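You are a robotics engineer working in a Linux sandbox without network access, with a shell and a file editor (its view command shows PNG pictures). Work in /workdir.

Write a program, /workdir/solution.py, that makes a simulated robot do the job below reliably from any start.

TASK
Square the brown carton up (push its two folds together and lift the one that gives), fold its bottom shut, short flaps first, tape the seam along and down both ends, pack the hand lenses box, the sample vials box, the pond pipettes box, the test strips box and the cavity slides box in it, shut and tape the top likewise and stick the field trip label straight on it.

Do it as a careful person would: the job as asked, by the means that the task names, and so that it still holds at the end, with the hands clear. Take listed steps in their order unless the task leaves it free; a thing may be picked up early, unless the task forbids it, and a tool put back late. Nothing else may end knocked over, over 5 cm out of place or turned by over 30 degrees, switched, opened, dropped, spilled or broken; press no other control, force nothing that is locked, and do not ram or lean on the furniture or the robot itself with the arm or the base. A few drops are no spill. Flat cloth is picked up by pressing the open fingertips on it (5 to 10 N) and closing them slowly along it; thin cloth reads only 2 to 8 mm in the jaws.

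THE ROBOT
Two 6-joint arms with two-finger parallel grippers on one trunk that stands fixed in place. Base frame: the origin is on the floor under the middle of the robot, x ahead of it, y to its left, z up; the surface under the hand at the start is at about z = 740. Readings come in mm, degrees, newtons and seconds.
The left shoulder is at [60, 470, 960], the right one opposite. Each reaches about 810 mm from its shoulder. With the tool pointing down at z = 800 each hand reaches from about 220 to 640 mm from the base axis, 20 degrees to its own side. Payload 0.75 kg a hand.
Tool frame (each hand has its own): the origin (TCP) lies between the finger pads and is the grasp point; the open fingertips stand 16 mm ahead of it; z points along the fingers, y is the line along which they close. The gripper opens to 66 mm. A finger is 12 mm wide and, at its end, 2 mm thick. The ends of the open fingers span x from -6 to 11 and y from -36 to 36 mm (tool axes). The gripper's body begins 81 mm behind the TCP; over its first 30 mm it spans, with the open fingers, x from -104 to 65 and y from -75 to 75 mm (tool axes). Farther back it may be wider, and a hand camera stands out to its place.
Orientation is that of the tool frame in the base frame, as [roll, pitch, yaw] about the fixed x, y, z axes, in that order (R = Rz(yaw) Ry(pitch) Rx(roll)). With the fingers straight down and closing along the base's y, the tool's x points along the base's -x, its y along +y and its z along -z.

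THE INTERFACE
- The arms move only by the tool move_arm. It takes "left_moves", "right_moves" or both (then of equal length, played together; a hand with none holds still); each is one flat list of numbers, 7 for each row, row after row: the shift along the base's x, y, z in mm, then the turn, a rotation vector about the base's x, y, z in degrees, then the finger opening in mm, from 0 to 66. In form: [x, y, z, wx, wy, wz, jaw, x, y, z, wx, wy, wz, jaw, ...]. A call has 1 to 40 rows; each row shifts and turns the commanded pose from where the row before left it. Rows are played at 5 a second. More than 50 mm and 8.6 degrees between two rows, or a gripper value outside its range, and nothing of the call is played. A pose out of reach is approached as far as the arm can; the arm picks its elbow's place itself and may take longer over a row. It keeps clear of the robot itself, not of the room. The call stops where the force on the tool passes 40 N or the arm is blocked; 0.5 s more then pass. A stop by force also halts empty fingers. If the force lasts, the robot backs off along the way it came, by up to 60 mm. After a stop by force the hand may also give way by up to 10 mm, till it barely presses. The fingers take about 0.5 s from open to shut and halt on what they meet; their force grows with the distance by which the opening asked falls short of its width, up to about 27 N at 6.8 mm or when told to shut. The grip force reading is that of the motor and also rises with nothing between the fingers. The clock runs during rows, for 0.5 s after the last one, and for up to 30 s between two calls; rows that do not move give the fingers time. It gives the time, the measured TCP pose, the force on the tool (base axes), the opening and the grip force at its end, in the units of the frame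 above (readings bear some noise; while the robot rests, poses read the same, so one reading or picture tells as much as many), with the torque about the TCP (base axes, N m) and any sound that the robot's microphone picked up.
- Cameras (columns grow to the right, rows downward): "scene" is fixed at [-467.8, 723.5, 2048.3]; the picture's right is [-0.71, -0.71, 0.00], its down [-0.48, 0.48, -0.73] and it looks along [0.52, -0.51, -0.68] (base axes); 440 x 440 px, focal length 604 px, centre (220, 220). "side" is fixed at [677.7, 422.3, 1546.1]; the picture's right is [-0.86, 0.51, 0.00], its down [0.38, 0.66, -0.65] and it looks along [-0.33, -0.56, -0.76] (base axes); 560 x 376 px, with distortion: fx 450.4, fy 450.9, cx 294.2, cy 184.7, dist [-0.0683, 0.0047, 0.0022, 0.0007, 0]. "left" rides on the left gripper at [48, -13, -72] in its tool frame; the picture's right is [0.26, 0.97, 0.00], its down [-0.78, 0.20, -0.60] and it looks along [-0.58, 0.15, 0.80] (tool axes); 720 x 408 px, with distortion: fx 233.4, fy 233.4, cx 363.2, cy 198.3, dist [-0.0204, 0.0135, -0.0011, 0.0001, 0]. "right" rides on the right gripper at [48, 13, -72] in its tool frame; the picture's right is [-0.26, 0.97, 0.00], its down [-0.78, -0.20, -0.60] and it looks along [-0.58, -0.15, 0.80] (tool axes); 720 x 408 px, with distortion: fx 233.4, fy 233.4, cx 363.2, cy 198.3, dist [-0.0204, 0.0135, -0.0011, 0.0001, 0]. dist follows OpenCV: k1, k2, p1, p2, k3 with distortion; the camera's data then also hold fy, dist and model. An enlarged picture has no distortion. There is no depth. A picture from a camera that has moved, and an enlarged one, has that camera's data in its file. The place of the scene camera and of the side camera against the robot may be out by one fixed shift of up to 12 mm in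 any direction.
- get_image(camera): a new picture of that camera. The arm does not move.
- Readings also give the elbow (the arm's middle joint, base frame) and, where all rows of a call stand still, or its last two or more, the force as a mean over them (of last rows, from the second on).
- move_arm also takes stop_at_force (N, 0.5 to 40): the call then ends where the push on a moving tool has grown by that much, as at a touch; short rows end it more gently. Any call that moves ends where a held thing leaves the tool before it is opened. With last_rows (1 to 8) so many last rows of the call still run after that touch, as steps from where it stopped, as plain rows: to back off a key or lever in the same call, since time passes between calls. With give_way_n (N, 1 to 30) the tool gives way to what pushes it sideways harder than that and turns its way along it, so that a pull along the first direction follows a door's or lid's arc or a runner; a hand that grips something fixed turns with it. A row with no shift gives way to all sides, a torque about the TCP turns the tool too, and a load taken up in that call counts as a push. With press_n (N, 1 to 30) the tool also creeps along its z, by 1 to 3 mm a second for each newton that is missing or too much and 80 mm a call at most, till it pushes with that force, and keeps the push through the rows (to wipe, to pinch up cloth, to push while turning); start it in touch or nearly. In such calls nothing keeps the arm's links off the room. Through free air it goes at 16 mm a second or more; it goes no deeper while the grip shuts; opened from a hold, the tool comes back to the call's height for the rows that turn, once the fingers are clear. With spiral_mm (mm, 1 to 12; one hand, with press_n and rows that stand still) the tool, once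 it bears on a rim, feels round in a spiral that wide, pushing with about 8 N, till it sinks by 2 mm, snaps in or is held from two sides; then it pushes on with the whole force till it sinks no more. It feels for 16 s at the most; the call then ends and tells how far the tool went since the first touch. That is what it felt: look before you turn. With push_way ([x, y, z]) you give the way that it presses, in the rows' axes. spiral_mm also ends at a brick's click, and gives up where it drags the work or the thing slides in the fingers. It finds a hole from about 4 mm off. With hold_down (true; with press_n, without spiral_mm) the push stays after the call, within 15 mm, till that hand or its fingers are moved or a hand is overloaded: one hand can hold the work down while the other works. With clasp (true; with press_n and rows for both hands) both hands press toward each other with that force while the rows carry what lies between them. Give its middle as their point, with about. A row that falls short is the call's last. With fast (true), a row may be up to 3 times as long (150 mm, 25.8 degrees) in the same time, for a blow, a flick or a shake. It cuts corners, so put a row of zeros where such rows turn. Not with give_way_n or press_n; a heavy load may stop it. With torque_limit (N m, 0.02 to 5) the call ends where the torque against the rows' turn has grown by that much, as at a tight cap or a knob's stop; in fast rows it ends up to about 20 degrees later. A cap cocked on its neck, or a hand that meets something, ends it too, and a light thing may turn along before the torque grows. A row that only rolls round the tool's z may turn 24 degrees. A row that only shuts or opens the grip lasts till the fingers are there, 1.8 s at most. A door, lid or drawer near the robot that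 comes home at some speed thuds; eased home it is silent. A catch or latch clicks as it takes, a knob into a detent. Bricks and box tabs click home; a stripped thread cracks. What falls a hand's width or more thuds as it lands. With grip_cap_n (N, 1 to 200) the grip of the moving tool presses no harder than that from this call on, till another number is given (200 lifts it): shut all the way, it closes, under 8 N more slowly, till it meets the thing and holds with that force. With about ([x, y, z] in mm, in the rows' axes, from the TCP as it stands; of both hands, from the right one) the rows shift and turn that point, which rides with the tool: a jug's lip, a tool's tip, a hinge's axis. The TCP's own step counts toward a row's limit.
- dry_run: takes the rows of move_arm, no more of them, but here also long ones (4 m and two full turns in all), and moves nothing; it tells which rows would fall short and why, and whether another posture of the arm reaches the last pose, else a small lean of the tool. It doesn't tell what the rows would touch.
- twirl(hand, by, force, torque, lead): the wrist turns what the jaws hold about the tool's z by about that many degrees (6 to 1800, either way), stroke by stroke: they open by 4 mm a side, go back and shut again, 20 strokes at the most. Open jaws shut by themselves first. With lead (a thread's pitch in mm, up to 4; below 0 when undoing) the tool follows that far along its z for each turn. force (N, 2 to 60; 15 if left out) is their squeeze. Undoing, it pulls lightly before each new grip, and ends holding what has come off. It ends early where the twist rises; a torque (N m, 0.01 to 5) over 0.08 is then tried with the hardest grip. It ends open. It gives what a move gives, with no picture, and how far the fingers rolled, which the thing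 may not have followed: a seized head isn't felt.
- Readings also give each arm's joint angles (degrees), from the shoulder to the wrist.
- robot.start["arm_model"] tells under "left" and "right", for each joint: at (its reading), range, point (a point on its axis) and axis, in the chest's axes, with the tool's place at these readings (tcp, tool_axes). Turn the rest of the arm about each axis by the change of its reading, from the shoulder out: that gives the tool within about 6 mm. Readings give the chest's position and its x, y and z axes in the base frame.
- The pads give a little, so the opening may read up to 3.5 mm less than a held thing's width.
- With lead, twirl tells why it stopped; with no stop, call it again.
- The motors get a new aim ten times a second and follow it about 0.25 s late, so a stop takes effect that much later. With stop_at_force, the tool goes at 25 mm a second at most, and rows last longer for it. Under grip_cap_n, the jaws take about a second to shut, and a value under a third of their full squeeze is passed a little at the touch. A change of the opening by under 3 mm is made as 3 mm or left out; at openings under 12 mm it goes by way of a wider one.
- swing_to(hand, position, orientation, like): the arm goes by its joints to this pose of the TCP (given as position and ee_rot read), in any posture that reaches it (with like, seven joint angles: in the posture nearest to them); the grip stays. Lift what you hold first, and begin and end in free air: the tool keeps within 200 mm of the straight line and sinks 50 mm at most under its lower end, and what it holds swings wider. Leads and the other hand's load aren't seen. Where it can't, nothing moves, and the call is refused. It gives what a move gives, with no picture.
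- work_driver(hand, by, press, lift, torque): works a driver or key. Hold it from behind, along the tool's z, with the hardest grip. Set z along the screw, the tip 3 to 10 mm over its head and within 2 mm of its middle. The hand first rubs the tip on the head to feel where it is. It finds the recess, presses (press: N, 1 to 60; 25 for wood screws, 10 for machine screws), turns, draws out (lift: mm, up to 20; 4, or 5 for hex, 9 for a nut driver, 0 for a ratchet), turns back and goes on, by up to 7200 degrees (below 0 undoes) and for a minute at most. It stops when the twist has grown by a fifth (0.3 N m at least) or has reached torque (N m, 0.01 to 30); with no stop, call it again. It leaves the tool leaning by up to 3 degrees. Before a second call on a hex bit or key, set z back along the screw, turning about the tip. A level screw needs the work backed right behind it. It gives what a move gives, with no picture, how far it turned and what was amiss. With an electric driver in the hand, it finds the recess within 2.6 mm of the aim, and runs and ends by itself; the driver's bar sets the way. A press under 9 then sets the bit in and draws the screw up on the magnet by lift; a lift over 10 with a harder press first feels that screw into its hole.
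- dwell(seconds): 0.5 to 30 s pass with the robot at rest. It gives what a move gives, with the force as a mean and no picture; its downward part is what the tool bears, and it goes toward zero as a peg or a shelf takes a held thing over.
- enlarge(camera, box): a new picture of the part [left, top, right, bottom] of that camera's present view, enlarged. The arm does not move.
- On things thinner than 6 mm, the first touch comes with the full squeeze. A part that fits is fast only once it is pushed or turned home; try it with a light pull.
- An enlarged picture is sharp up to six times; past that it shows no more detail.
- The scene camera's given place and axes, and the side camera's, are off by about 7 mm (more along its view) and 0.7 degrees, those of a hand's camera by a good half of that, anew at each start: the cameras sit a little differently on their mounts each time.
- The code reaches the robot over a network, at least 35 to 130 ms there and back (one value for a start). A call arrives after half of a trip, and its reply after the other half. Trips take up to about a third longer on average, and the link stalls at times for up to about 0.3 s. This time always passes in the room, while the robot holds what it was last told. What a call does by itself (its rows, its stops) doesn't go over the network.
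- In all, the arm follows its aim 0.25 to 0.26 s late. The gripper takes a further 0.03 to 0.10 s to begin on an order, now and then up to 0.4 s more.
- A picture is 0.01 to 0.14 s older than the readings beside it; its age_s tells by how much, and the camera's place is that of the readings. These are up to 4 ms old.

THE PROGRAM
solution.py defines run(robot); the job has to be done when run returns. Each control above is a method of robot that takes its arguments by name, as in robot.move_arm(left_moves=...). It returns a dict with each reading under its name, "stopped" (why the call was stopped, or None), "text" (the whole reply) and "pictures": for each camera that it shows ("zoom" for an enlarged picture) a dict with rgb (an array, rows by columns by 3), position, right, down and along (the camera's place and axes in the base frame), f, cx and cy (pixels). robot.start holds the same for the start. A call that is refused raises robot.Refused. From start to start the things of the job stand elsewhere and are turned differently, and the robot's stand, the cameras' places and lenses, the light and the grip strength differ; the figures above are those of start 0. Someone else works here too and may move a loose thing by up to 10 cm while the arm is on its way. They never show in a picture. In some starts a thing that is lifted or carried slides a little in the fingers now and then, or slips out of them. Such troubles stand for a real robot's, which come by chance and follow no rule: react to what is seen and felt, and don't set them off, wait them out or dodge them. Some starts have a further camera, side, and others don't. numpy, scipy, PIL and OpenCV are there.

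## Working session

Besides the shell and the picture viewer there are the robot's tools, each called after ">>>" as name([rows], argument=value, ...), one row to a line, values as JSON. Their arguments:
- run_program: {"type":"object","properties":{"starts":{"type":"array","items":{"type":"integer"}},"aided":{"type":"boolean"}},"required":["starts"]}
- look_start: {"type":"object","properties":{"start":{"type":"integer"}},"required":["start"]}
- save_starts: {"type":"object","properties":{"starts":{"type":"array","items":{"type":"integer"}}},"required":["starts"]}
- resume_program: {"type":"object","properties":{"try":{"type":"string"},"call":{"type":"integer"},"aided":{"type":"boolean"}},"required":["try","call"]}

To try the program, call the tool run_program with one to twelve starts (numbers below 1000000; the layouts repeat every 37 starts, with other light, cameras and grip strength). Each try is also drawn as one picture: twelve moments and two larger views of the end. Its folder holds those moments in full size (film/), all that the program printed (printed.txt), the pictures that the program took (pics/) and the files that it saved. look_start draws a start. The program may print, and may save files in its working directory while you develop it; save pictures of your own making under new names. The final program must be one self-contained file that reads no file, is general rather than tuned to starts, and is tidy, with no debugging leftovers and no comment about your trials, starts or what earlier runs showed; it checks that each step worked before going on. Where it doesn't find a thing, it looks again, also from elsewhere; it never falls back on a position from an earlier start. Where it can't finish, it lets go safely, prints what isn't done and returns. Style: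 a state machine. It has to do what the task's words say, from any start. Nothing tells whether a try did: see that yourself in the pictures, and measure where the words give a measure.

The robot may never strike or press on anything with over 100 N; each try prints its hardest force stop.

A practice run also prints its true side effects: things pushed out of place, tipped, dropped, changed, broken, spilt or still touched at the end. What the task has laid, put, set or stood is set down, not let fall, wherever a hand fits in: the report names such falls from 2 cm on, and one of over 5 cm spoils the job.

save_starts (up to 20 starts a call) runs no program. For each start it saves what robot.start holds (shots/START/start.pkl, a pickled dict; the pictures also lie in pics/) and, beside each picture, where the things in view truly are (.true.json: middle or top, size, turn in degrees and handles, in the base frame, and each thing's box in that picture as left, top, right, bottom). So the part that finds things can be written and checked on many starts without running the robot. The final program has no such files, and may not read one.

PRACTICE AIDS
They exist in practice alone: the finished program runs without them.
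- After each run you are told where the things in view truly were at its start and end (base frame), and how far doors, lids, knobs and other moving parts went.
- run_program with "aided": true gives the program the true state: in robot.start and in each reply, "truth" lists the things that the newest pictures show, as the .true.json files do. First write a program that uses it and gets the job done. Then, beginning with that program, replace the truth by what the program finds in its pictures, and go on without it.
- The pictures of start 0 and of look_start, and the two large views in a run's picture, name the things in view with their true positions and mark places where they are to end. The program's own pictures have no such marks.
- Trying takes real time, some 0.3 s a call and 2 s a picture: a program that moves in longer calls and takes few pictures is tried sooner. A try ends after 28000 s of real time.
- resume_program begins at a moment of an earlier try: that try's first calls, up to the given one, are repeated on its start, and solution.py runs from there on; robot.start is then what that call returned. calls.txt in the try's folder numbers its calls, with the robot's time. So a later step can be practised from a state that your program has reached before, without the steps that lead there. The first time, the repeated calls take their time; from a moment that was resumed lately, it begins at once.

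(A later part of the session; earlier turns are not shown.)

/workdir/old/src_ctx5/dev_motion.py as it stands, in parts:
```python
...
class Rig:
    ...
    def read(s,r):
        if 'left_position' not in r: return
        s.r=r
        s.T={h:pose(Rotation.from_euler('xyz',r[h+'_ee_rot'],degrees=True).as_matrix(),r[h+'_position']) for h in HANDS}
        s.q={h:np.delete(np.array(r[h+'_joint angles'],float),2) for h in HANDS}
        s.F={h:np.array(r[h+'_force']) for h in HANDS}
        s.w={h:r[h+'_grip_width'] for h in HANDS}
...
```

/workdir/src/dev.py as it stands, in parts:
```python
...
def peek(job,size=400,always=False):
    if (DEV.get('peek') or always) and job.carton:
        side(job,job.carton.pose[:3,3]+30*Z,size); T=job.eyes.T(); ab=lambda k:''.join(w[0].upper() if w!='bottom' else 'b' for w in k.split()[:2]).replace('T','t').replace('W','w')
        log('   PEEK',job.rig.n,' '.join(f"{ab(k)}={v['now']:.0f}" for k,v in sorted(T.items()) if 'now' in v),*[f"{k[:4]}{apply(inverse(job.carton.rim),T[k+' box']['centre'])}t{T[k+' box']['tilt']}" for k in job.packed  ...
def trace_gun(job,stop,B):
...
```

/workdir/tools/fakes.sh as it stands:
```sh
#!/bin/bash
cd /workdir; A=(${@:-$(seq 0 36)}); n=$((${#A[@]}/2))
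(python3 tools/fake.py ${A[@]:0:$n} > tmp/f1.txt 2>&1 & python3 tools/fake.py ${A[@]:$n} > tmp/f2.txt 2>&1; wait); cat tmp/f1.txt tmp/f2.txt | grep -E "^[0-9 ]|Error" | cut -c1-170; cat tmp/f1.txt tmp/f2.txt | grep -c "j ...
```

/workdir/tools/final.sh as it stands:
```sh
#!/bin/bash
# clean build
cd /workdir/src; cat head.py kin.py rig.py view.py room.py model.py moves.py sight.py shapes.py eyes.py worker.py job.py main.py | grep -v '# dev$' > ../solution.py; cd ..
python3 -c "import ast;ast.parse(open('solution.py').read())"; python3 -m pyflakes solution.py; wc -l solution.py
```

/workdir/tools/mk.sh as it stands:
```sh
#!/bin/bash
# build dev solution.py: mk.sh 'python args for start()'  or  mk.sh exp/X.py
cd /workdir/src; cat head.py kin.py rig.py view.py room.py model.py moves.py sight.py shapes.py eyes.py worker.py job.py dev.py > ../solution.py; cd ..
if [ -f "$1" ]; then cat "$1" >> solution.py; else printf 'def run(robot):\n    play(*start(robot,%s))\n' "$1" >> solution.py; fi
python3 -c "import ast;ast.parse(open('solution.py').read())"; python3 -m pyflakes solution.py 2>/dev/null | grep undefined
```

```bash
cd /workdir && grep "pond\|TROUB\|reach\|heard" runs/166_start7407/log.txt | cut -c1-170 | head -20
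```

```text
   pond pipette #92 scsi 37 0.95 d1.4 [ 211.6   63.6  754.  -112.8] | err [ 2.9 -1.2 -6.   1.9] tilt 91
   pond pipette #112 LscsiLscsi 277 0.97 d0.5 [ 208.    64.9  759.  -114.1] | err [-0.7  0.2 -1.   0.6] tilt 91
   pond pipette #127 LscsiLscsi 275 0.98 d0.5 [ 208.1   64.9  759.  -114. ] | err [-0.7  0.2 -1.   0.7] tilt 91
   pick pond pipettes [-2.1  0.7 -1.1]
!! TROUBLE clear_site 132 the pond pipettes box is not in the jaws
   pond pipette #158 scsi 38 1.00 d1.5 [ 219.8   72.3  754.  -136.2] | err [ 0.   2.5 -6.  -1.5] tilt 91
   pond pipette #178 LscsiLscsi 298 0.95 d0.6 [224.3  65.9 759.   45.8] | err [ 4.6 -3.9 -1.   0.5] tilt 91
   pond pipette #193 LscsiLscsi 304 0.96 d0.5 [224.1  66.1 759.   45.7] | err [ 4.4 -3.6 -1.   0.4] tilt 91
   pick pond pipettes [-0.9  0.3 -2.3]
   pond pipette #206 Lscsi 117 0.90 d1.0 [ 250.2   43.1  754.  -120.7] | err [-0.6  1.2 -1.  -0. ] 
   pond pipette #210 Lscsi 103 0.94 d0.8 [ 250.9   42.5  754.  -120.5] | err [ 0.   0.5 -1.   0.2] 
   pick pond pipettes [-1.1  0.1 -0.5]
   put pond pipettes [-1.9  0.8  0.8]
   pond pipette #224 Lscsi 129 0.96 d0.8 [276.5 230.7 754.  132.1] | err [ 0.6 -0.4  0.  -0.2] 
```

```bash
cd /workdir && grep -o ".\{60\}job.packed.\{30\}" src/dev.py; sed -i 's/job\.packed/[n for n in BOXES if f"pack the {n} box" in job.done]/' src/dev.py; sed -i 's/sign\*64/sign*78/' exp/tip.py; tools/mk.sh exp/tip.py
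```

```text
(no output)
```

>>> run_program(starts=[7419], aided=true)

```text
start 7419: the program ran to its end; ended at 305 s after 221 calls; force stops 0; side effects: pond strips was dropped, not set down; picture: runs/167_start7419/film.png
truly, at the start (base frame, mm): brown carton middle [332.0, -103.0, 743.0], turned -108.0 degrees; hand lenses box middle [250.0, 277.0, 756.0], turned 117.0 degrees; brown carton inside top [294.0, -91.0, 815.0], turned -108.0 degrees; sample vials box middle [545.0, 250.0, 757.0], turned -128.0 degrees; pond pipettes box middle [590.0, 98.0, 754.0], turned -54.0 degrees; test strips box middle [400.0, 270.0, 753.0], turned -83.0 degrees; cavity slides box middle [350.0, 138.0, 751.0], turned -76.0 degrees; field trip label middle [548.0, -58.0, 815.0], turned -90.0 degrees; brown carton left wall middle [342.0, -70.0, 750.0], turned to 2.0 degrees (shut 90.0, open 0.0); brown carton left top flap middle [416.0, -94.0, 750.0], turned to 0.0 degrees (shut 90.0, open 0.0); brown carton left bottom flap middle [269.0, -46.0, 750.0], turned to 0.0 degrees (shut 90.0, open 0.0); brown carton front top flap middle [409.0, -128.0, 743.0], turned to 0.0 degrees (shut 90.0, open 0.0); brown carton front bottom flap middle [254.0, -79.0, 743.0], turned to 0.0 degrees (shut 90.0, open 0.0); brown carton back wall middle [289.0, -237.0, 752.0], turned to 178.0 degrees (shut 90.0, open 0.0); brown carton back top flap middle [366.0, -261.0, 752.0], turned to 0.0 degrees (shut 90.0, open 0.0); brown carton back bottom flap middle [212.0, -212.0, 752.0], turned to 0.0 degrees (shut 90.0, open 0.0)
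truly, at the end (base frame, mm): 
truly, parts that move: brown carton left wall turns from 90 (shut) to 0 (open) degrees: 2 at the start, 2 to 2 on the way, 2 at the end; brown carton left top flap turns from 90 (shut) to 0 (open) degrees: 0 at the start, 0 to 0 on the way, 0 at the end; brown carton left bottom flap turns from 90 (shut) to 0 (open) degrees: 0 at the start, 0 to 0 on the way, 0 at the end; brown carton front top flap turns from 90 (shut) to 0 (open) degrees: 0 at the start, 0 to 0 on the way, 0 at the end; brown carton front bottom flap turns from 90 (shut) to 0 (open) degrees: 0 at the start, 0 to 0 on the way, 0 at the end; brown carton back wall turns from 90 (shut) to 0 (open) degrees: 178 at the start, 178 to 178 on the way, 178 at the end; brown carton back top flap turns from 90 (shut) to 0 (open) degrees: 0 at the start, 0 to 0 on the way, 0 at the end; brown carton back bottom flap turns from 90 (shut) to 0 (open) degrees: 0 at the start, 0 to 0 on the way, 0 at the end
```

```bash
cd /workdir && grep -h "DROPPED\|TOPPLED\|SKIP\|TROUBLE" runs/167_*/log.txt
```

```text
DROPPED 1 cavity slides [400.6 368.1 756. ] 174.45 tilt 90 | up [ 0. -1.  0.]
TOPPLED cavity slides [404. 401. 751.] 174.45 tilt 0 | up [0. 0. 1.]
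DROPPED -1 cavity slides [441.1 410.7 751. ] -13.55 tilt 0 | up [0. 0. 1.]
DROPPED 1 test strips [396.1 203.1 753. ] -23.55 tilt 0 | up [0. 0. 1.]
DROPPED -1 test strips None None tilt None | up [0. 0. 1.]
SKIP pond pipettes 1
DROPPED -1 pond pipettes None None tilt None | up [0. 0. 1.]
```

```bash
cd /workdir && sed -n '/DROPPED 1 test/,$p' runs/167_*/log.txt | cut -c1-140 | head -24; grep -c "job.done\]" src/dev.py; grep -o ".\{0,30\}packed.\{0,30\}" src/dev.py
```

```text
DROPPED 1 test strips [396.1 203.1 753. ] -23.55 tilt 0 | up [0. 0. 1.]
   test strips  #176 Lscsi 83 0.92 d0.9 [395.5 203.3 753.  -24.1] | err [-0.6  0.3  0.  -0.5] 
   test strips  #180 Lscsi 86 0.95 d0.8 [395.8 203.8 753.  -23.8] | err [-0.3  0.7  0.  -0.3] 
   pick test strips [-1.5 -0.1 -1.8]
191 t267 l p[ 302.2  405.1 1085.7] e[-1.4  0.3  2.9] F[4. 0. 5.] w65.9  heard=thud
   test strips  #194 Lscsi 82 0.77 d0.9 [356.7 193.1 753.  140.7]
DROPPED -1 test strips None None tilt None | up [0. 0. 1.]
   pond pipette #198 Lscsi 65 0.97 d1.0 [284.  393.9 754.  160.5]
SKIP pond pipettes 1
   pond pipette #201 Lscsi 65 0.97 d1.0 [284.1 393.7 754.  160.6]
   pond pipette #205 Lscsi 92 0.96 d0.9 [283.3 393.9 754.  160.9]
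   pick pond pipettes [-2.9  1.2 -2.5]
   pond pipette #220 Lscsi 29 0.57 d1.4 [280.4 421.7 754.  168.5]
DROPPED -1 pond pipettes None None tilt None | up [0. 0. 1.]
1
```

```bash
cd /workdir && tools/fakes.sh 2>&1 | tail -3; tools/mk.sh "halt=14,peek=1"
```

```text
7 pulled hand lenses [491.9  90.5]
37
```

>>> run_program(starts=[7400,7418,7432,7433,7434,7436,7442,7444], aided=true)

```text
start 7400: the program ran to its end; ended at 1250 s after 848 calls; force stops 0; side effects: none; picture: runs/168_start7400/film.png
truly, at the start (base frame, mm): brown carton middle [408.0, -200.0, 743.0], turned -93.0 degrees; hand lenses box middle [578.0, 86.0, 756.0], turned 77.0 degrees; brown carton inside top [368.0, -198.0, 815.0], turned -93.0 degrees; sample vials box middle [413.0, 18.0, 757.0], turned 75.0 degrees; pond pipettes box middle [253.0, 156.0, 754.0], turned 160.0 degrees; test strips box middle [377.0, 168.0, 753.0], turned 95.0 degrees; cavity slides box middle [273.0, 33.0, 751.0], turned 64.0 degrees; field trip label middle [548.0, -128.0, 815.0], turned -90.0 degrees; brown carton back wall middle [401.0, -340.0, 752.0], turned to 178.0 degrees (shut 90.0, open 0.0); brown carton left wall middle [410.0, -165.0, 750.0], turned to 2.0 degrees (shut 90.0, open 0.0); brown carton front top flap middle [489.0, -204.0, 743.0], turned to 0.0 degrees (shut 90.0, open 0.0); brown carton back top flap middle [482.0, -344.0, 752.0], turned to 0.0 degrees (shut 90.0, open 0.0); brown carton left top flap middle [487.0, -169.0, 750.0], turned to 0.0 degrees (shut 90.0, open 0.0); brown carton front bottom flap middle [327.0, -196.0, 743.0], turned to 0.0 degrees (shut 90.0, open 0.0); brown carton back bottom flap middle [319.0, -336.0, 752.0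], turned to 0.0 degrees (shut 90.0, open 0.0); brown carton left bottom flap middle [332.0, -161.0, 750.0], turned to 0.0 degrees (shut 90.0, open 0.0)
truly, at the end (base frame, mm): brown carton middle [433.0, -158.0, 789.0], turned -93.0 degrees; hand lenses box middle [368.0, -121.0, 764.0], turned 178.0 degrees; brown carton inside top [361.0, -155.0, 749.0], turned -93.0 degrees; sample vials box middle [366.0, -190.0, 765.0], turned 178.0 degrees; pond pipettes box middle [377.0, -156.0, 796.0], turned -7.0 degrees; test strips box middle [351.0, -106.0, 794.0], turned 179.0 degrees; cavity slides box middle [348.0, -209.0, 794.0], turned 178.0 degrees; field trip label middle [394.0, -158.0, 836.0], turned -3.0 degrees; red tape gun middle [436.0, -593.0, 769.0], turned 20.0 degrees; brown carton right top flap middle [356.0, -229.0, 831.0], turned to 89.9 degrees (shut 90.0, open 0.0); brown carton right wall middle [356.0, -264.0, 789.0], turned to 87.5 degrees (shut 90.0, open 0.0); brown carton back top flap middle [325.0, -159.0, 834.0], turned to 90.2 degrees (shut 90.0, open 0.0); brown carton front top flap middle [397.0, -157.0, 834.0], turned to 90.3 degrees (shut 90.0, open 0.0); brown carton right bottom flap middle [356.0, -229.0, 747.0], turned to 89.7 degrees (shut 90.0, open 0.0); brown carton back wall middle [289.0, -157.0, 789.0], turned to 92.5 degrees (shut 90.0, open 0.0)
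truly, parts that move: brown carton back wall turns from 90 (shut) to 0 (open) degrees: 178 at the start, 45 to 178 on the way, 92.5 at the end; brown carton left wall turns from 90 (shut) to 0 (open) degrees: 2 at the start, 2 to 135 on the way, 87.5 at the end; brown carton front top flap turns from 90 (shut) to 0 (open) degrees: 0 at the start, -95 to 90.3 on the way, 90.3 at the end; brown carton back top flap turns from 90 (shut) to 0 (open) degrees: 0 at the start, -73.6 to 90.3 on the way, 90.2 at the end; brown carton left top flap turns from 90 (shut) to 0 (open) degrees: 0 at the start, -56.7 to 108.9 on the way, 89.9 at the end; brown carton front bottom flap turns from 90 (shut) to 0 (open) degrees: 0 at the start, -4.4 to 90.4 on the way, 90 at the end; brown carton back bottom flap turns from 90 (shut) to 0 (open) degrees: 0 at the start, -8.8 to 90.2 on the way, 90 at the end; brown carton left bottom flap turns from 90 (shut) to 0 (open) degrees: 0 at the start, 0 to 104.7 on the way, 89.7 at the end
The job is done.

start 7418: the program ran to its end; ended at 1318 s after 1005 calls; force stops 0; side effects: none; picture: runs/168_start7418/film.png
truly, at the start (base frame, mm): brown carton middle [393.0, -146.0, 743.0], turned -53.0 degrees; hand lenses box middle [337.0, 88.0, 756.0], turned -1.0 degrees; brown carton inside top [362.0, -170.0, 815.0], turned -53.0 degrees; sample vials box middle [476.0, 81.0, 757.0], turned 60.0 degrees; pond pipettes box middle [401.0, 225.0, 754.0], turned -112.0 degrees; test strips box middle [293.0, 188.0, 753.0], turned -129.0 degrees; cavity slides box middle [528.0, 201.0, 751.0], turned 95.0 degrees; field trip label middle [653.0, -80.0, 815.0], turned -111.0 degrees; brown carton left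 bottom flap middle [311.0, -165.0, 750.0], turned to 0.0 degrees (shut 90.0, open 0.0); brown carton front bottom flap middle [329.0, -195.0, 743.0], turned to 0.0 degrees (shut 90.0, open 0.0); brown carton left wall middle [372.0, -118.0, 750.0], turned to 2.0 degrees (shut 90.0, open 0.0); brown carton left top flap middle [434.0, -71.0, 750.0], turned to 0.0 degrees (shut 90.0, open 0.0); brown carton back bottom flap middle [413.0, -307.0, 752.0], turned to 0.0 degrees (shut 90.0, open 0.0); brown carton front top flap middle [458.0, -97.0, 743.0], turned to 0.0 degrees (shut 90.0, open 0.0); brown carton back wall middle [478.0, -257.0, 752.0], turned to 178.0 degrees (shut 90.0, open 0.0); brown carton back top flap middle [543.0, -208.0, 752.0], turned to 0.0 degrees (shut 90.0, open 0.0)
truly, at the end (base frame, mm): brown carton middle [442.0, -155.0, 789.0], turned -95.0 degrees; hand lenses box middle [371.0, -113.0, 764.0], turned 175.0 degrees; brown carton inside top [371.0, -148.0, 749.0], turned -95.0 degrees; sample vials box middle [366.0, -183.0, 765.0], turned 176.0 degrees; pond pipettes box middle [367.0, -151.0, 796.0], turned 175.0 degrees; test strips box middle [359.0, -100.0, 794.0], turned 175.0 degrees; cavity slides box middle [349.0, -201.0, 794.0], turned 174.0 degrees; field trip label middle [401.0, -152.0, 836.0], turned -5.0 degrees; red tape gun middle [440.0, -576.0, 769.0], turned 32.0 degrees; brown carton right top flap middle [362.0, -222.0, 831.0], turned to 90.0 degrees (shut 90.0, open 0.0); brown carton right wall middle [361.0, -258.0, 789.0], turned to 87.2 degrees (shut 90.0, open 0.0); brown carton back top flap middle [334.0, -151.0, 834.0], turned to 90.2 degrees (shut 90.0, open 0.0); brown carton front top flap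 middle [407.0, -151.0, 834.0], turned to 90.3 degrees (shut 90.0, open 0.0)
truly, parts that move: brown carton left bottom flap turns from 90 (shut) to 0 (open) degrees: 0 at the start, -2.2 to 104.9 on the way, 89.7 at the end; brown carton front bottom flap turns from 90 (shut) to 0 (open) degrees: 0 at the start, -3.6 to 90.4 on the way, 90 at the end; brown carton left wall turns from 90 (shut) to 0 (open) degrees: 2 at the start, 2 to 135 on the way, 87.2 at the end; brown carton left top flap turns from 90 (shut) to 0 (open) degrees: 0 at the start, -58.8 to 109.1 on the way, 89.9 at the end; brown carton back bottom flap turns from 90 (shut) to 0 (open) degrees: 0 at the start, -9.2 to 90.3 on the way, 90 at the end; brown carton front top flap turns from 90 (shut) to 0 (open) degrees: 0 at the start, -98.7 to 90.3 on the way, 90.3 at the end; brown carton back wall turns from 90 (shut) to 0 (open) degrees: 178 at the start, 45 to 178 on the way, 92.8 at the end; brown carton back top flap turns from 90 (shut) to 0 (open) degrees: 0 at the start, -75.2 to 90.3 on the way, 90.2 at the end
clear_site: the test strips box is not in the jaws
clear_site: a move fell short: stopped in row 6 (left hand): the held thing left the tool; the commanded pose is now the measured one
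fetch_gun: a move fell short: stopped in row 8 (right hand): the held thing left the tool; the commanded pose is now the measured one
The job is done.

start 7432: the program ran to its end; ended at 1166 s after 809 calls; force stops 0; side effects: none; picture: runs/168_start7432/film.png
truly, at the start (base frame, mm): brown carton middle [376.0, -94.0, 743.0], turned -59.0 degrees; hand lenses box middle [438.0, 313.0, 756.0], turned 64.0 degrees; brown carton inside top [342.0, -115.0, 815.0], turned -59.0 degrees; sample vials box middle [420.0, 135.0, 757.0], turned -168.0 degrees; pond pipettes box middle [271.0, 125.0, 754.0], turned -38.0 degrees; test strips box middle [357.0, 277.0, 753.0], turned -86.0 degrees; cavity slides box middle [561.0, 144.0, 751.0], turned 52.0 degrees; field trip label middle [566.0, -59.0, 815.0], turned -87.0 degrees; brown carton left top flap middle [425.0, -25.0, 750.0], turned to 0.0 degrees (shut 90.0, open 0.0); brown carton left bottom flap middle [292.0, -104.0, 750.0], turned to 0.0 degrees (shut 90.0, open 0.0); brown carton front bottom flap middle [306.0, -136.0, 743.0], turned to 0.0 degrees (shut 90.0, open 0.0); brown carton left wall middle [358.0, -64.0, 750.0], turned to 2.0 degrees (shut 90.0, open 0.0); brown carton back bottom flap middle [377.0, -256.0, 752.0], turned to 0.0 degrees (shut 90.0, open 0.0); brown carton back wall middle [447.0, -215.0, 752.0], turned to 178.0 degrees (shut 90.0, open 0.0); brown carton front top flap middle [446.0, -53.0, 743.0], turned to 0.0 degrees (shut 90.0, open 0.0); brown carton back top flap middle [517.0, -174.0, 752.0], turned to 0.0 degrees (shut 90.0, open 0.0)
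truly, at the end (base frame, mm): brown carton middle [414.0, -152.0, 789.0], turned -94.0 degrees; hand lenses box middle [344.0, -110.0, 765.0], turned 177.0 degrees; brown carton inside top [342.0, -148.0, 749.0], turned -94.0 degrees; sample vials box middle [337.0, -182.0, 765.0], turned 177.0 degrees; pond pipettes box middle [336.0, -147.0, 795.0], turned 175.0 degrees; test strips box middle [329.0, -97.0, 794.0], turned 176.0 degrees; cavity slides box middle [323.0, -197.0, 794.0], turned 176.0 degrees; field trip label middle [372.0, -151.0, 837.0], turned -3.0 degrees; red tape gun middle [436.0, -468.0, 769.0], turned 10.0 degrees; brown carton right top flap middle [336.0, -222.0, 831.0], turned to 90.0 degrees (shut 90.0, open 0.0); brown carton right wall middle [335.0, -258.0, 789.0], turned to 87.2 degrees (shut 90.0, open 0.0); brown carton back top flap middle [306.0, -152.0, 834.0], turned to 90.2 degrees (shut 90.0, open 0.0); brown carton front top flap middle [378.0, -150.0, 834.0], turned to 90.3 degrees (shut 90.0, open 0.0)
truly, parts that move: brown carton left top flap turns from 90 (shut) to 0 (open) degrees: 0 at the start, -62.4 to 109.1 on the way, 90 at the end; brown carton left bottom flap turns from 90 (shut) to 0 (open) degrees: 0 at the start, 0 to 107.2 on the way, 89.7 at the end; brown carton front bottom flap turns from 90 (shut) to 0 (open) degrees: 0 at the start, -4.6 to 90.4 on the way, 90 at the end; brown carton left wall turns from 90 (shut) to 0 (open) degrees: 2 at the start, 2 to 135 on the way, 87.2 at the end; brown carton back bottom flap turns from 90 (shut) to 0 (open) degrees: 0 at the start, -8.6 to 90.3 on the way, 90 at the end; brown carton back wall turns from 90 (shut) to 0 (open) degrees: 178 at the start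, 45 to 178 on the way, 92.8 at the end; brown carton front top flap turns from 90 (shut) to 0 (open) degrees: 0 at the start, -98.4 to 90.3 on the way, 90.3 at the end; brown carton back top flap turns from 90 (shut) to 0 (open) degrees: 0 at the start, -63.6 to 90.3 on the way, 90.2 at the end
The job is done.

start 7433: the program ran to its end; ended at 1282 s after 908 calls; force stops 0; side effects: none; picture: runs/168_start7433/film.png
truly, at the start (base frame, mm): brown carton middle [395.0, -158.0, 743.0], turned -77.0 degrees; hand lenses box middle [290.0, 63.0, 756.0], turned 178.0 degrees; brown carton inside top [356.0, -167.0, 815.0], turned -77.0 degrees; sample vials box middle [530.0, 49.0, 757.0], turned -171.0 degrees; pond pipettes box middle [323.0, 217.0, 754.0], turned -66.0 degrees; test strips box middle [223.0, 159.0, 753.0], turned 71.0 degrees; cavity slides box middle [428.0, 19.0, 752.0], turned -70.0 degrees; field trip label middle [602.0, -99.0, 815.0], turned -92.0 degrees; brown carton back wall middle [425.0, -295.0, 752.0], turned to 178.0 degrees (shut 90.0, open 0.0); brown carton back bottom flap middle [346.0, -312.0, 752.0], turned to 0.0 degrees (shut 90.0, open 0.0); brown carton back top flap middle [505.0, -277.0, 752.0], turned to 0.0 degrees (shut 90.0, open 0.0); brown carton right wall middle [433.0, -329.0, 746.0], turned to 2.0 degrees (shut 90.0, open 0.0); brown carton right bottom flap middle [357.0, -346.0, 746.0], turned to -0.0 degrees (shut 90.0, open 0.0); brown carton right top flap middle [508.0, -312.0, 746.0], turned to -0.0 degrees (shut 90.0, open 0.0); brown carton left wall middle [387.0, -124.0, 750.0], turned to 2.0 degrees (shut 90.0, open 0.0); brown carton front bottom flap middle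 [315.0, -176.0, 743.0], turned to 0.0 degrees (shut 90.0, open 0.0)
truly, at the end (base frame, mm): brown carton middle [436.0, -164.0, 789.0], turned -95.0 degrees; hand lenses box middle [369.0, -123.0, 764.0], turned 176.0 degrees; brown carton inside top [365.0, -159.0, 749.0], turned -95.0 degrees; sample vials box middle [363.0, -194.0, 765.0], turned -4.0 degrees; pond pipettes box middle [360.0, -164.0, 796.0], turned 176.0 degrees; test strips box middle [355.0, -110.0, 794.0], turned 176.0 degrees; cavity slides box middle [347.0, -216.0, 794.0], turned 175.0 degrees; field trip label middle [396.0, -165.0, 837.0], turned -5.0 degrees; red tape gun middle [437.0, -579.0, 769.0], turned 3.0 degrees; brown carton right top flap middle [357.0, -233.0, 831.0], turned to 89.8 degrees (shut 90.0, open 0.0); brown carton right wall middle [356.0, -268.0, 789.0], turned to 87.2 degrees (shut 90.0, open 0.0); brown carton back top flap middle [328.0, -162.0, 834.0], turned to 90.1 degrees (shut 90.0, open 0.0); brown carton front top flap middle [401.0, -162.0, 835.0], turned to 89.8 degrees (shut 90.0, open 0.0); brown carton right bottom flap middle [357.0, -233.0, 747.0], turned to 89.7 degrees (shut 90.0, open 0.0); brown carton back wall middle [293.0, -159.0, 789.0], turned to 92.8 degrees (shut 90.0, open 0.0)
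truly, parts that move: brown carton back wall turns from 90 (shut) to 0 (open) degrees: 178 at the start, 45 to 178 on the way, 92.8 at the end; brown carton back bottom flap turns from 90 (shut) to 0 (open) degrees: 0 at the start, -6.6 to 90 on the way, 90 at the end; brown carton back top flap turns from 90 (shut) to 0 (open) degrees: 0 at the start, -54.9 to 90.4 on the way, 90.1 at the end; brown carton right wall turns from 90 (shut) to 0 (open) degrees: 2 at the start, 2 to 135 on the way, 87.2 at the end; brown carton right bottom flap turns from 90 (shut) to 0 (open) degrees: -0 at the start, -0 to 106.1 on the way, 89.7 at the end; brown carton right top flap turns from 90 (shut) to 0 (open) degrees: -0 at the start, -74.4 to 109 on the way, 89.8 at the end; brown carton left wall turns from 90 (shut) to 0 (open) degrees: 2 at the start, 2 to 135 on the way, 87.2 at the end; brown carton front bottom flap turns from 90 (shut) to 0 (open) degrees: 0 at the start, -5.3 to 90.3 on the way, 90 at the end
fetch_gun: a move fell short: stopped in row 8 (right hand): the held thing left the tool; the commanded pose is now the measured one
The job is done.

start 7434: the program ran to its end; ended at 1192 s after 830 calls; force stops 0; side effects: none; picture: runs/168_start7434/film.png
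truly, at the start (base frame, mm): brown carton middle [362.0, -84.0, 743.0], turned -85.0 degrees; hand lenses box middle [250.0, 130.0, 756.0], turned -85.0 degrees; brown carton inside top [323.0, -87.0, 815.0], turned -85.0 degrees; sample vials box middle [524.0, 131.0, 757.0], turned 85.0 degrees; pond pipettes box middle [385.0, 229.0, 754.0], turned 100.0 degrees; test strips box middle [478.0, 266.0, 753.0], turned -41.0 degrees; cavity slides box middle [228.0, 288.0, 751.0], turned -52.0 degrees; field trip label middle [563.0, -42.0, 815.0], turned -81.0 degrees; brown carton left wall middle [359.0, -49.0, 750.0], turned to 2.0 degrees (shut 90.0, open 0.0); brown carton left bottom flap middle [282.0, -55.0, 750.0], turned to 0.0 degrees (shut 90.0, open 0.0); brown carton front bottom flap middle [281.0, -90.0, 743.0], turned to 0.0 degrees (shut 90.0, open 0.0); brown carton left top flap middle [437.0, -42.0, 750.0], turned to 0.0 degrees (shut 90.0, open 0.0); brown carton front top flap middle [443.0, -77.0, 743.0], turned to 0.0 degrees (shut 90.0, open 0.0); brown carton back wall middle [374.0, -223.0, 752.0], turned to 178.0 degrees (shut 90.0, open 0.0); brown carton back bottom flap middle [293.0, -230.0, 752.0], turned to 0.0 degrees (shut 90.0, open 0.0); brown carton back top flap middle [455.0, -216.0, 752.0], turned to 0.0 degrees (shut 90.0, open 0.0)
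truly, at the end (base frame, mm): brown carton middle [414.0, -152.0, 789.0], turned -91.0 degrees; hand lenses box middle [340.0, -114.0, 765.0], turned 178.0 degrees; brown carton inside top [343.0, -150.0, 749.0], turned -91.0 degrees; sample vials box middle [340.0, -179.0, 765.0], turned 179.0 degrees; pond pipettes box middle [336.0, -147.0, 795.0], turned 176.0 degrees; test strips box middle [324.0, -98.0, 794.0], turned 178.0 degrees; cavity slides box middle [325.0, -193.0, 794.0], turned 0.0 degrees; field trip label middle [376.0, -153.0, 837.0], turned -1.0 degrees; red tape gun middle [391.0, -524.0, 769.0], turned 11.0 degrees; brown carton right top flap middle [340.0, -225.0, 831.0], turned to 89.9 degrees (shut 90.0, open 0.0); brown carton right wall middle [340.0, -260.0, 789.0], turned to 87.3 degrees (shut 90.0, open 0.0); brown carton back top flap middle [306.0, -156.0, 834.0], turned to 90.2 degrees (shut 90.0, open 0.0); brown carton front top flap middle [379.0, -151.0, 834.0], turned to 90.2 degrees (shut 90.0, open 0.0)
truly, parts that move: brown carton left wall turns from 90 (shut) to 0 (open) degrees: 2 at the start, 2 to 135 on the way, 87.3 at the end; brown carton left bottom flap turns from 90 (shut) to 0 (open) degrees: 0 at the start, 0 to 102.3 on the way, 89.7 at the end; brown carton front bottom flap turns from 90 (shut) to 0 (open) degrees: 0 at the start, -3.4 to 90.3 on the way, 90 at the end; brown carton left top flap turns from 90 (shut) to 0 (open) degrees: 0 at the start, -58.5 to 108.9 on the way, 89.9 at the end; brown carton front top flap turns from 90 (shut) to 0 (open) degrees: 0 at the start, -101.2 to 90.3 on the way, 90.2 at the end; brown carton back wall turns from 90 (shut) to 0 (open) degrees: 178 at the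 start, 45 to 178 on the way, 92.7 at the end; brown carton back bottom flap turns from 90 (shut) to 0 (open) degrees: 0 at the start, -8.1 to 90 on the way, 90 at the end; brown carton back top flap turns from 90 (shut) to 0 (open) degrees: 0 at the start, -57.3 to 90.3 on the way, 90.2 at the end
The job is done.

start 7436: the program ran to its end; ended at 1262 s after 863 calls; force stops 0; side effects: none; picture: runs/168_start7436/film.png
truly, at the start (base frame, mm): brown carton middle [337.0, -189.0, 743.0], turned -75.0 degrees; hand lenses box middle [448.0, 163.0, 756.0], turned 74.0 degrees; brown carton inside top [299.0, -200.0, 815.0], turned -75.0 degrees; sample vials box middle [313.0, 28.0, 757.0], turned -90.0 degrees; pond pipettes box middle [364.0, 176.0, 754.0], turned -98.0 degrees; test strips box middle [269.0, 188.0, 753.0], turned 28.0 degrees; cavity slides box middle [566.0, 118.0, 751.0], turned 159.0 degrees; field trip label middle [564.0, -102.0, 815.0], turned -73.0 degrees; brown carton left wall middle [328.0, -156.0, 750.0], turned to 2.0 degrees (shut 90.0, open 0.0); brown carton left bottom flap middle [253.0, -176.0, 750.0], turned to 0.0 degrees (shut 90.0, open 0.0); brown carton front bottom flap middle [259.0, -211.0, 743.0], turned to 0.0 degrees (shut 90.0, open 0.0); brown carton left top flap middle [403.0, -135.0, 750.0], turned to 0.0 degrees (shut 90.0, open 0.0); brown carton front top flap middle [416.0, -168.0, 743.0], turned to 0.0 degrees (shut 90.0, open 0.0); brown carton back wall middle [374.0, -324.0, 752.0], turned to 178.0 degrees (shut 90.0, open 0.0); brown carton back bottom flap middle [296.0, -346.0, 752.0], turned to 0.0 degrees (shut 90.0, open 0.0); brown carton back top flap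 middle [453.0, -303.0, 752.0], turned to 0.0 degrees (shut 90.0, open 0.0)
truly, at the end (base frame, mm): brown carton middle [420.0, -152.0, 789.0], turned -92.0 degrees; hand lenses box middle [358.0, -115.0, 764.0], turned 177.0 degrees; brown carton inside top [348.0, -149.0, 749.0], turned -92.0 degrees; sample vials box middle [354.0, -183.0, 765.0], turned 177.0 degrees; pond pipettes box middle [350.0, -145.0, 795.0], turned 177.0 degrees; test strips box middle [342.0, -99.0, 794.0], turned 177.0 degrees; cavity slides box middle [336.0, -197.0, 794.0], turned 177.0 degrees; field trip label middle [378.0, -153.0, 837.0], turned -2.0 degrees; red tape gun middle [376.0, -611.0, 769.0], turned -6.0 degrees; brown carton right top flap middle [344.0, -224.0, 831.0], turned to 89.8 degrees (shut 90.0, open 0.0); brown carton right wall middle [344.0, -259.0, 789.0], turned to 87.2 degrees (shut 90.0, open 0.0); brown carton back top flap middle [312.0, -154.0, 834.0], turned to 90.2 degrees (shut 90.0, open 0.0); brown carton front top flap middle [384.0, -151.0, 835.0], turned to 90.0 degrees (shut 90.0, open 0.0); carton leaflet middle [681.0, -552.0, 873.0], turned -87.0 degrees; brown carton back wall middle [276.0, -153.0, 789.0], turned to 92.8 degrees (shut 90.0, open 0.0)
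truly, parts that move: brown carton left wall turns from 90 (shut) to 0 (open) degrees: 2 at the start, 2 to 135 on the way, 87.2 at the end; brown carton left bottom flap turns from 90 (shut) to 0 (open) degrees: 0 at the start, -1 to 106.1 on the way, 89.7 at the end; brown carton front bottom flap turns from 90 (shut) to 0 (open) degrees: 0 at the start, -2.9 to 90.3 on the way, 90 at the end; brown carton left top flap turns from 90 (shut) to 0 (open) degrees: 0 at the start, -58.1 to 109.2 on the way, 89.8 at the end; brown carton front top flap turns from 90 (shut) to 0 (open) degrees: 0 at the start, -98.3 to 90 on the way, 90 at the end; brown carton back wall turns from 90 (shut) to 0 (open) degrees: 178 at the start, 45 to 178 on the way, 92.8 at the end; brown carton back bottom flap turns from 90 (shut) to 0 (open) degrees: 0 at the start, -8.2 to 90.1 on the way, 90 at the end; brown carton back top flap turns from 90 (shut) to 0 (open) degrees: 0 at the start, -63.3 to 90.3 on the way, 90.2 at the end
The job is done.

start 7442: the program ran to its end; ended at 1271 s after 884 calls; force stops 0; side effects: none; picture: runs/168_start7442/film.png
truly, at the start (base frame, mm): brown carton middle [284.0, -173.0, 743.0], turned -95.0 degrees; hand lenses box middle [285.0, 153.0, 756.0], turned -177.0 degrees; brown carton inside top [245.0, -170.0, 815.0], turned -95.0 degrees; sample vials box middle [513.0, 109.0, 757.0], turned 143.0 degrees; pond pipettes box middle [389.0, 139.0, 754.0], turned 65.0 degrees; test strips box middle [267.0, 290.0, 753.0], turned 147.0 degrees; cavity slides box middle [290.0, 66.0, 751.0], turned 153.0 degrees; field trip label middle [511.0, -57.0, 815.0], turned -87.0 degrees; brown carton left wall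 middle [287.0, -138.0, 750.0], turned to 2.0 degrees (shut 90.0, open 0.0); brown carton left top flap middle [364.0, -145.0, 750.0], turned to 0.0 degrees (shut 90.0, open 0.0); brown carton front top flap middle [365.0, -180.0, 743.0], turned to 0.0 degrees (shut 90.0, open 0.0); brown carton left bottom flap middle [210.0, -132.0, 750.0], turned to 0.0 degrees (shut 90.0, open 0.0); brown carton front bottom flap middle [203.0, -167.0, 743.0], turned to 0.0 degrees (shut 90.0, open 0.0); brown carton back wall middle [273.0, -313.0, 752.0], turned to 178.0 degrees (shut 90.0, open 0.0); brown carton back top flap middle [354.0, -319.0, 752.0], turned to 0.0 degrees (shut 90.0, open 0.0); brown carton back bottom flap middle [192.0, -306.0, 752.0], turned to 0.0 degrees (shut 90.0, open 0.0)
truly, at the end (base frame, mm): brown carton middle [414.0, -154.0, 789.0], turned -93.0 degrees; hand lenses box middle [342.0, -114.0, 765.0], turned 178.0 degrees; brown carton inside top [343.0, -151.0, 749.0], turned -93.0 degrees; sample vials box middle [339.0, -179.0, 765.0], turned 179.0 degrees; pond pipettes box middle [335.0, -152.0, 795.0], turned 5.0 degrees; test strips box middle [331.0, -95.0, 794.0], turned -175.0 degrees; cavity slides box middle [324.0, -195.0, 794.0], turned -3.0 degrees; field trip label middle [374.0, -155.0, 836.0], turned -3.0 degrees; red tape gun middle [392.0, -561.0, 769.0], turned -3.0 degrees; brown carton right top flap middle [338.0, -224.0, 831.0], turned to 90.0 degrees (shut 90.0, open 0.0); brown carton right wall middle [337.0, -260.0, 789.0], turned to 87.7 degrees (shut 90.0, open 0.0); brown carton back top flap middle [306.0, -154.0, 834.0], turned to 90.2 degrees (shut 90.0, open 0.0); brown carton front top flap middle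 [379.0, -152.0, 834.0], turned to 90.3 degrees (shut 90.0, open 0.0)
truly, parts that move: brown carton left wall turns from 90 (shut) to 0 (open) degrees: 2 at the start, 2 to 135 on the way, 87.7 at the end; brown carton left top flap turns from 90 (shut) to 0 (open) degrees: 0 at the start, -59.4 to 108.9 on the way, 89.9 at the end; brown carton front top flap turns from 90 (shut) to 0 (open) degrees: 0 at the start, -97.1 to 90.3 on the way, 90.3 at the end; brown carton left bottom flap turns from 90 (shut) to 0 (open) degrees: 0 at the start, 0 to 104.9 on the way, 89.7 at the end; brown carton front bottom flap turns from 90 (shut) to 0 (open) degrees: 0 at the start, -4.1 to 90.4 on the way, 90 at the end; brown carton back wall turns from 90 (shut) to 0 (open) degrees: 178 at the start, 45 to 178 on the way, 92.3 at the end; brown carton back top flap turns from 90 (shut) to 0 (open) degrees: 0 at the start, -73.3 to 90.3 on the way, 90.2 at the end; brown carton back bottom flap turns from 90 (shut) to 0 (open) degrees: 0 at the start, -9.1 to 90.2 on the way, 90 at the end
pack_boxes: a move fell short: stopped in row 5 (right hand): the held thing left the tool; the commanded pose is now the measured one
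The job is done.

start 7444: the program ran to its end; ended at 1197 s after 847 calls; force stops 0; side effects: none; picture: runs/168_start7444/film.png
truly, at the start (base frame, mm): brown carton middle [408.0, -100.0, 743.0], turned -104.0 degrees; hand lenses box middle [546.0, 43.0, 756.0], turned -86.0 degrees; brown carton inside top [370.0, -91.0, 815.0], turned -104.0 degrees; sample vials box middle [409.0, 133.0, 757.0], turned -12.0 degrees; pond pipettes box middle [219.0, 67.0, 755.0], turned -99.0 degrees; test strips box middle [285.0, 196.0, 753.0], turned 101.0 degrees; cavity slides box middle [420.0, 255.0, 751.0], turned -62.0 degrees; field trip label middle [632.0, 59.0, 815.0], turned -104.0 degrees; brown carton back bottom flap middle [296.0, -217.0, 752.0], turned to 0.0 degrees (shut 90.0, open 0.0); brown carton front bottom flap middle [329.0, -81.0, 743.0], turned to 0.0 degrees (shut 90.0, open 0.0); brown carton left bottom flap middle [342.0, -48.0, 750.0], turned to 0.0 degrees (shut 90.0, open 0.0); brown carton back wall middle [375.0, -236.0, 752.0], turned to 178.0 degrees (shut 90.0, open 0.0); brown carton left wall middle [417.0, -66.0, 750.0], turned to 2.0 degrees (shut 90.0, open 0.0); brown carton right bottom flap middle [291.0, -252.0, 746.0], turned to -0.0 degrees (shut 90.0, open 0.0); brown carton right wall middle [366.0, -271.0, 746.0], turned to 2.0 degrees (shut 90.0, open 0.0); brown carton back top flap middle [454.0, -256.0, 752.0], turned to 0.0 degrees (shut 90.0, open 0.0)
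truly, at the end (base frame, mm): brown carton middle [426.0, -161.0, 789.0], turned -95.0 degrees; hand lenses box middle [362.0, -121.0, 764.0], turned 176.0 degrees; brown carton inside top [355.0, -155.0, 749.0], turned -95.0 degrees; sample vials box middle [355.0, -193.0, 765.0], turned 177.0 degrees; pond pipettes box middle [354.0, -162.0, 796.0], turned 178.0 degrees; test strips box middle [349.0, -108.0, 794.0], turned 176.0 degrees; cavity slides box middle [339.0, -214.0, 794.0], turned 175.0 degrees; field trip label middle [318.0, -153.0, 837.0], turned 175.0 degrees; red tape gun middle [407.0, -490.0, 769.0], turned 21.0 degrees; brown carton right top flap middle [347.0, -229.0, 831.0], turned to 90.0 degrees (shut 90.0, open 0.0); brown carton right wall middle [345.0, -264.0, 789.0], turned to 87.8 degrees (shut 90.0, open 0.0); brown carton back top flap middle [318.0, -157.0, 834.0], turned to 90.3 degrees (shut 90.0, open 0.0); brown carton front top flap middle [391.0, -158.0, 835.0], turned to 90.0 degrees (shut 90.0, open 0.0); brown carton right bottom flap middle [347.0, -229.0, 747.0], turned to 89.7 degrees (shut 90.0, open 0.0)
truly, parts that move: brown carton back bottom flap turns from 90 (shut) to 0 (open) degrees: 0 at the start, -8.9 to 90.1 on the way, 90 at the end; brown carton front bottom flap turns from 90 (shut) to 0 (open) degrees: 0 at the start, -4.3 to 90.4 on the way, 90 at the end; brown carton left bottom flap turns from 90 (shut) to 0 (open) degrees: 0 at the start, 0 to 106.5 on the way, 89.7 at the end; brown carton back wall turns from 90 (shut) to 0 (open) degrees: 178 at the start, 45 to 178 on the way, 92.2 at the end; brown carton left wall turns from 90 (shut) to 0 (open) degrees: 2 at the start, 2 to 135 on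 the way, 87.8 at the end; brown carton right bottom flap turns from 90 (shut) to 0 (open) degrees: -0 at the start, -0 to 108.4 on the way, 89.7 at the end; brown carton right wall turns from 90 (shut) to 0 (open) degrees: 2 at the start, 2 to 135 on the way, 87.8 at the end; brown carton back top flap turns from 90 (shut) to 0 (open) degrees: 0 at the start, -59.9 to 90.3 on the way, 90.3 at the end
The job is done.
```

```bash
cd /workdir && grep -h "   pick " runs/168_*/log.txt | sed 's/.*\[//;s/\]//' | awk '{z=$3; b=int(z+10.5)-10; c[b]++} END{for(k=-8;k<14;k++) if(c[k]) printf "%d:%d ",k,c[k]; print ""}'; grep -h "label on carton" runs/168_*/log.txt | tr '\n' ' '; echo; grep -B3 -A9 "not in the jaws" runs/168_start7418/log.txt | grep "strips" | cut -c1-130; cp -r src old/src_ctx19c; tools/final.sh; grep -n -i "# dev\|DEV\[\|peek\|log(\|truth\|open(\|pickle" solution.py | head; grep -n "#" solution.py | cut -c1-150; awk 'length>140' solution.py | wc -l; head -32 solution.py; tail -8 solution.py; python3 - <<'E'
import re,ast
s=open('/workdir/solution.py').read()
names=[n.name for n in ast.walk(ast.parse(s)) if isinstance(n,(ast.FunctionDef,ast.ClassDef))]+re.findall(r'\b[A-Z][A-Z_]{2,}\b',s)
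print([n for n in set(names) if len(re.findall(r'\b'+n+r'\b',s))<2])
E
```

```text
-7:1 -4:2 -3:11 -2:39 -1:38 0:16 1:2 2:1 
   label on carton [-2.9 32.6  2.5] -0.04    label on carton [-3.3 33.3  2.5] 0.76    label on carton [-0.4 32.   2.5] 0.57    label on carton [-0.4 33.4  2.5] 0.02    label on carton [ 1.6 34.3  2.5] -0.12    label on carton [ 1.5 28.8  2.5] -0.71    label on carton [ 2.3 30.1  2.5] -0.36    label on carton [ -5.2 -37.2   2.5] 0.99 
   test strips  #42 Lscsi 131 0.92 d0.7 [ 291.2  188.4  753.  -129.3] | err [-1.4 -0.1  0.  -0.3] 
   pick test strips [-2.2  2.2 -3.2]
!! TROUBLE clear_site 47 the test strips box is not in the jaws
   test strips  #76 Lscsi 112 0.93 d1.1 [ 306.3  255.5  753.  -129.4] | err [-0.3  1.1  0.  -0.3] 
2805 solution.py
963:# log(red / green) and log(green / blue).
977:    return -np.diff(np.log(rgb + np.float32(8)), axis=-1)
1004:            found = ramp(np.log(smooth[..., :2].mean(-1) + 1), np.log(245), np.log(70))
1370:    colours = np.log(sample(cv2.GaussianBlur(view.rgb, (0, 0), 1.0), pixels) + 8.0)
648:SPLAYED = -35.0  # The left top flap is seen edge-on or in glare, so the hands allow for it at this angle as well.
962:# Hue and its leeway (degrees), and the least saturation in plain light and in glare, in the plane of
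963:# log(red / green) and log(green / blue).
1751:    # After a step that has not worked
1885:    # The flat carton
2112:    # The boxes
2371:    # Shutting the upper end
2482:    # The tape
2699:    # The label
2732:            # The label may brush both fingers as they bend it up, which stops the move like a slip.
0
"""Sets up a carton, packs five boxes in it, tapes it shut and labels it."""
import collections
import contextlib
import itertools
import re

import cv2
import numpy as np
from scipy.spatial.transform import Rotation

X, Y, Z = np.eye(3)
SIDE = {"left": -1.0, "right": 1.0}
SHOULDER = {"left": np.array([60.0, 470.0, 960.0]), "right": np.array([60.0, -470.0, 960.0])}
UPPER_ARM, FOREARM, HAND = np.array([59.55, 0.0, 300.0]), 300.0, 199.8
JOINT_LOW = np.array([-175.0, -104.0, 2.0, -175.0, -105.0, -175.0])
JOINT_HIGH = np.array([175.0, 70.0, 178.0, 175.0, 126.0, 175.0])


def vec(*values):
    return np.array(values, float)


def unit(v):
    return np.asarray(v, float) / np.linalg.norm(v)


def rot(axis, degrees):
    return from_rotvec(unit(axis) * degrees)


def rotvec(matrix):
    return np.degrees(Rotation.from_matrix(matrix).as_rotvec())
        if np.linalg.norm(self.gun_shift) > 25:
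            raise Trouble("the gun is not back in its place")
        self.done.add("put the tape gun back")


def run(robot):
    rig = Rig(robot)
    Job(rig, Eyes(rig)).run()
['BORDER_REPLICATE', 'RANSAC', 'BORDER_CONSTANT', 'INTER_LINEAR']
python3.13: No module named pyflakes
```

```bash
cd /workdir && cp solution.py old/final_169.py
```

```text
(no output)
```

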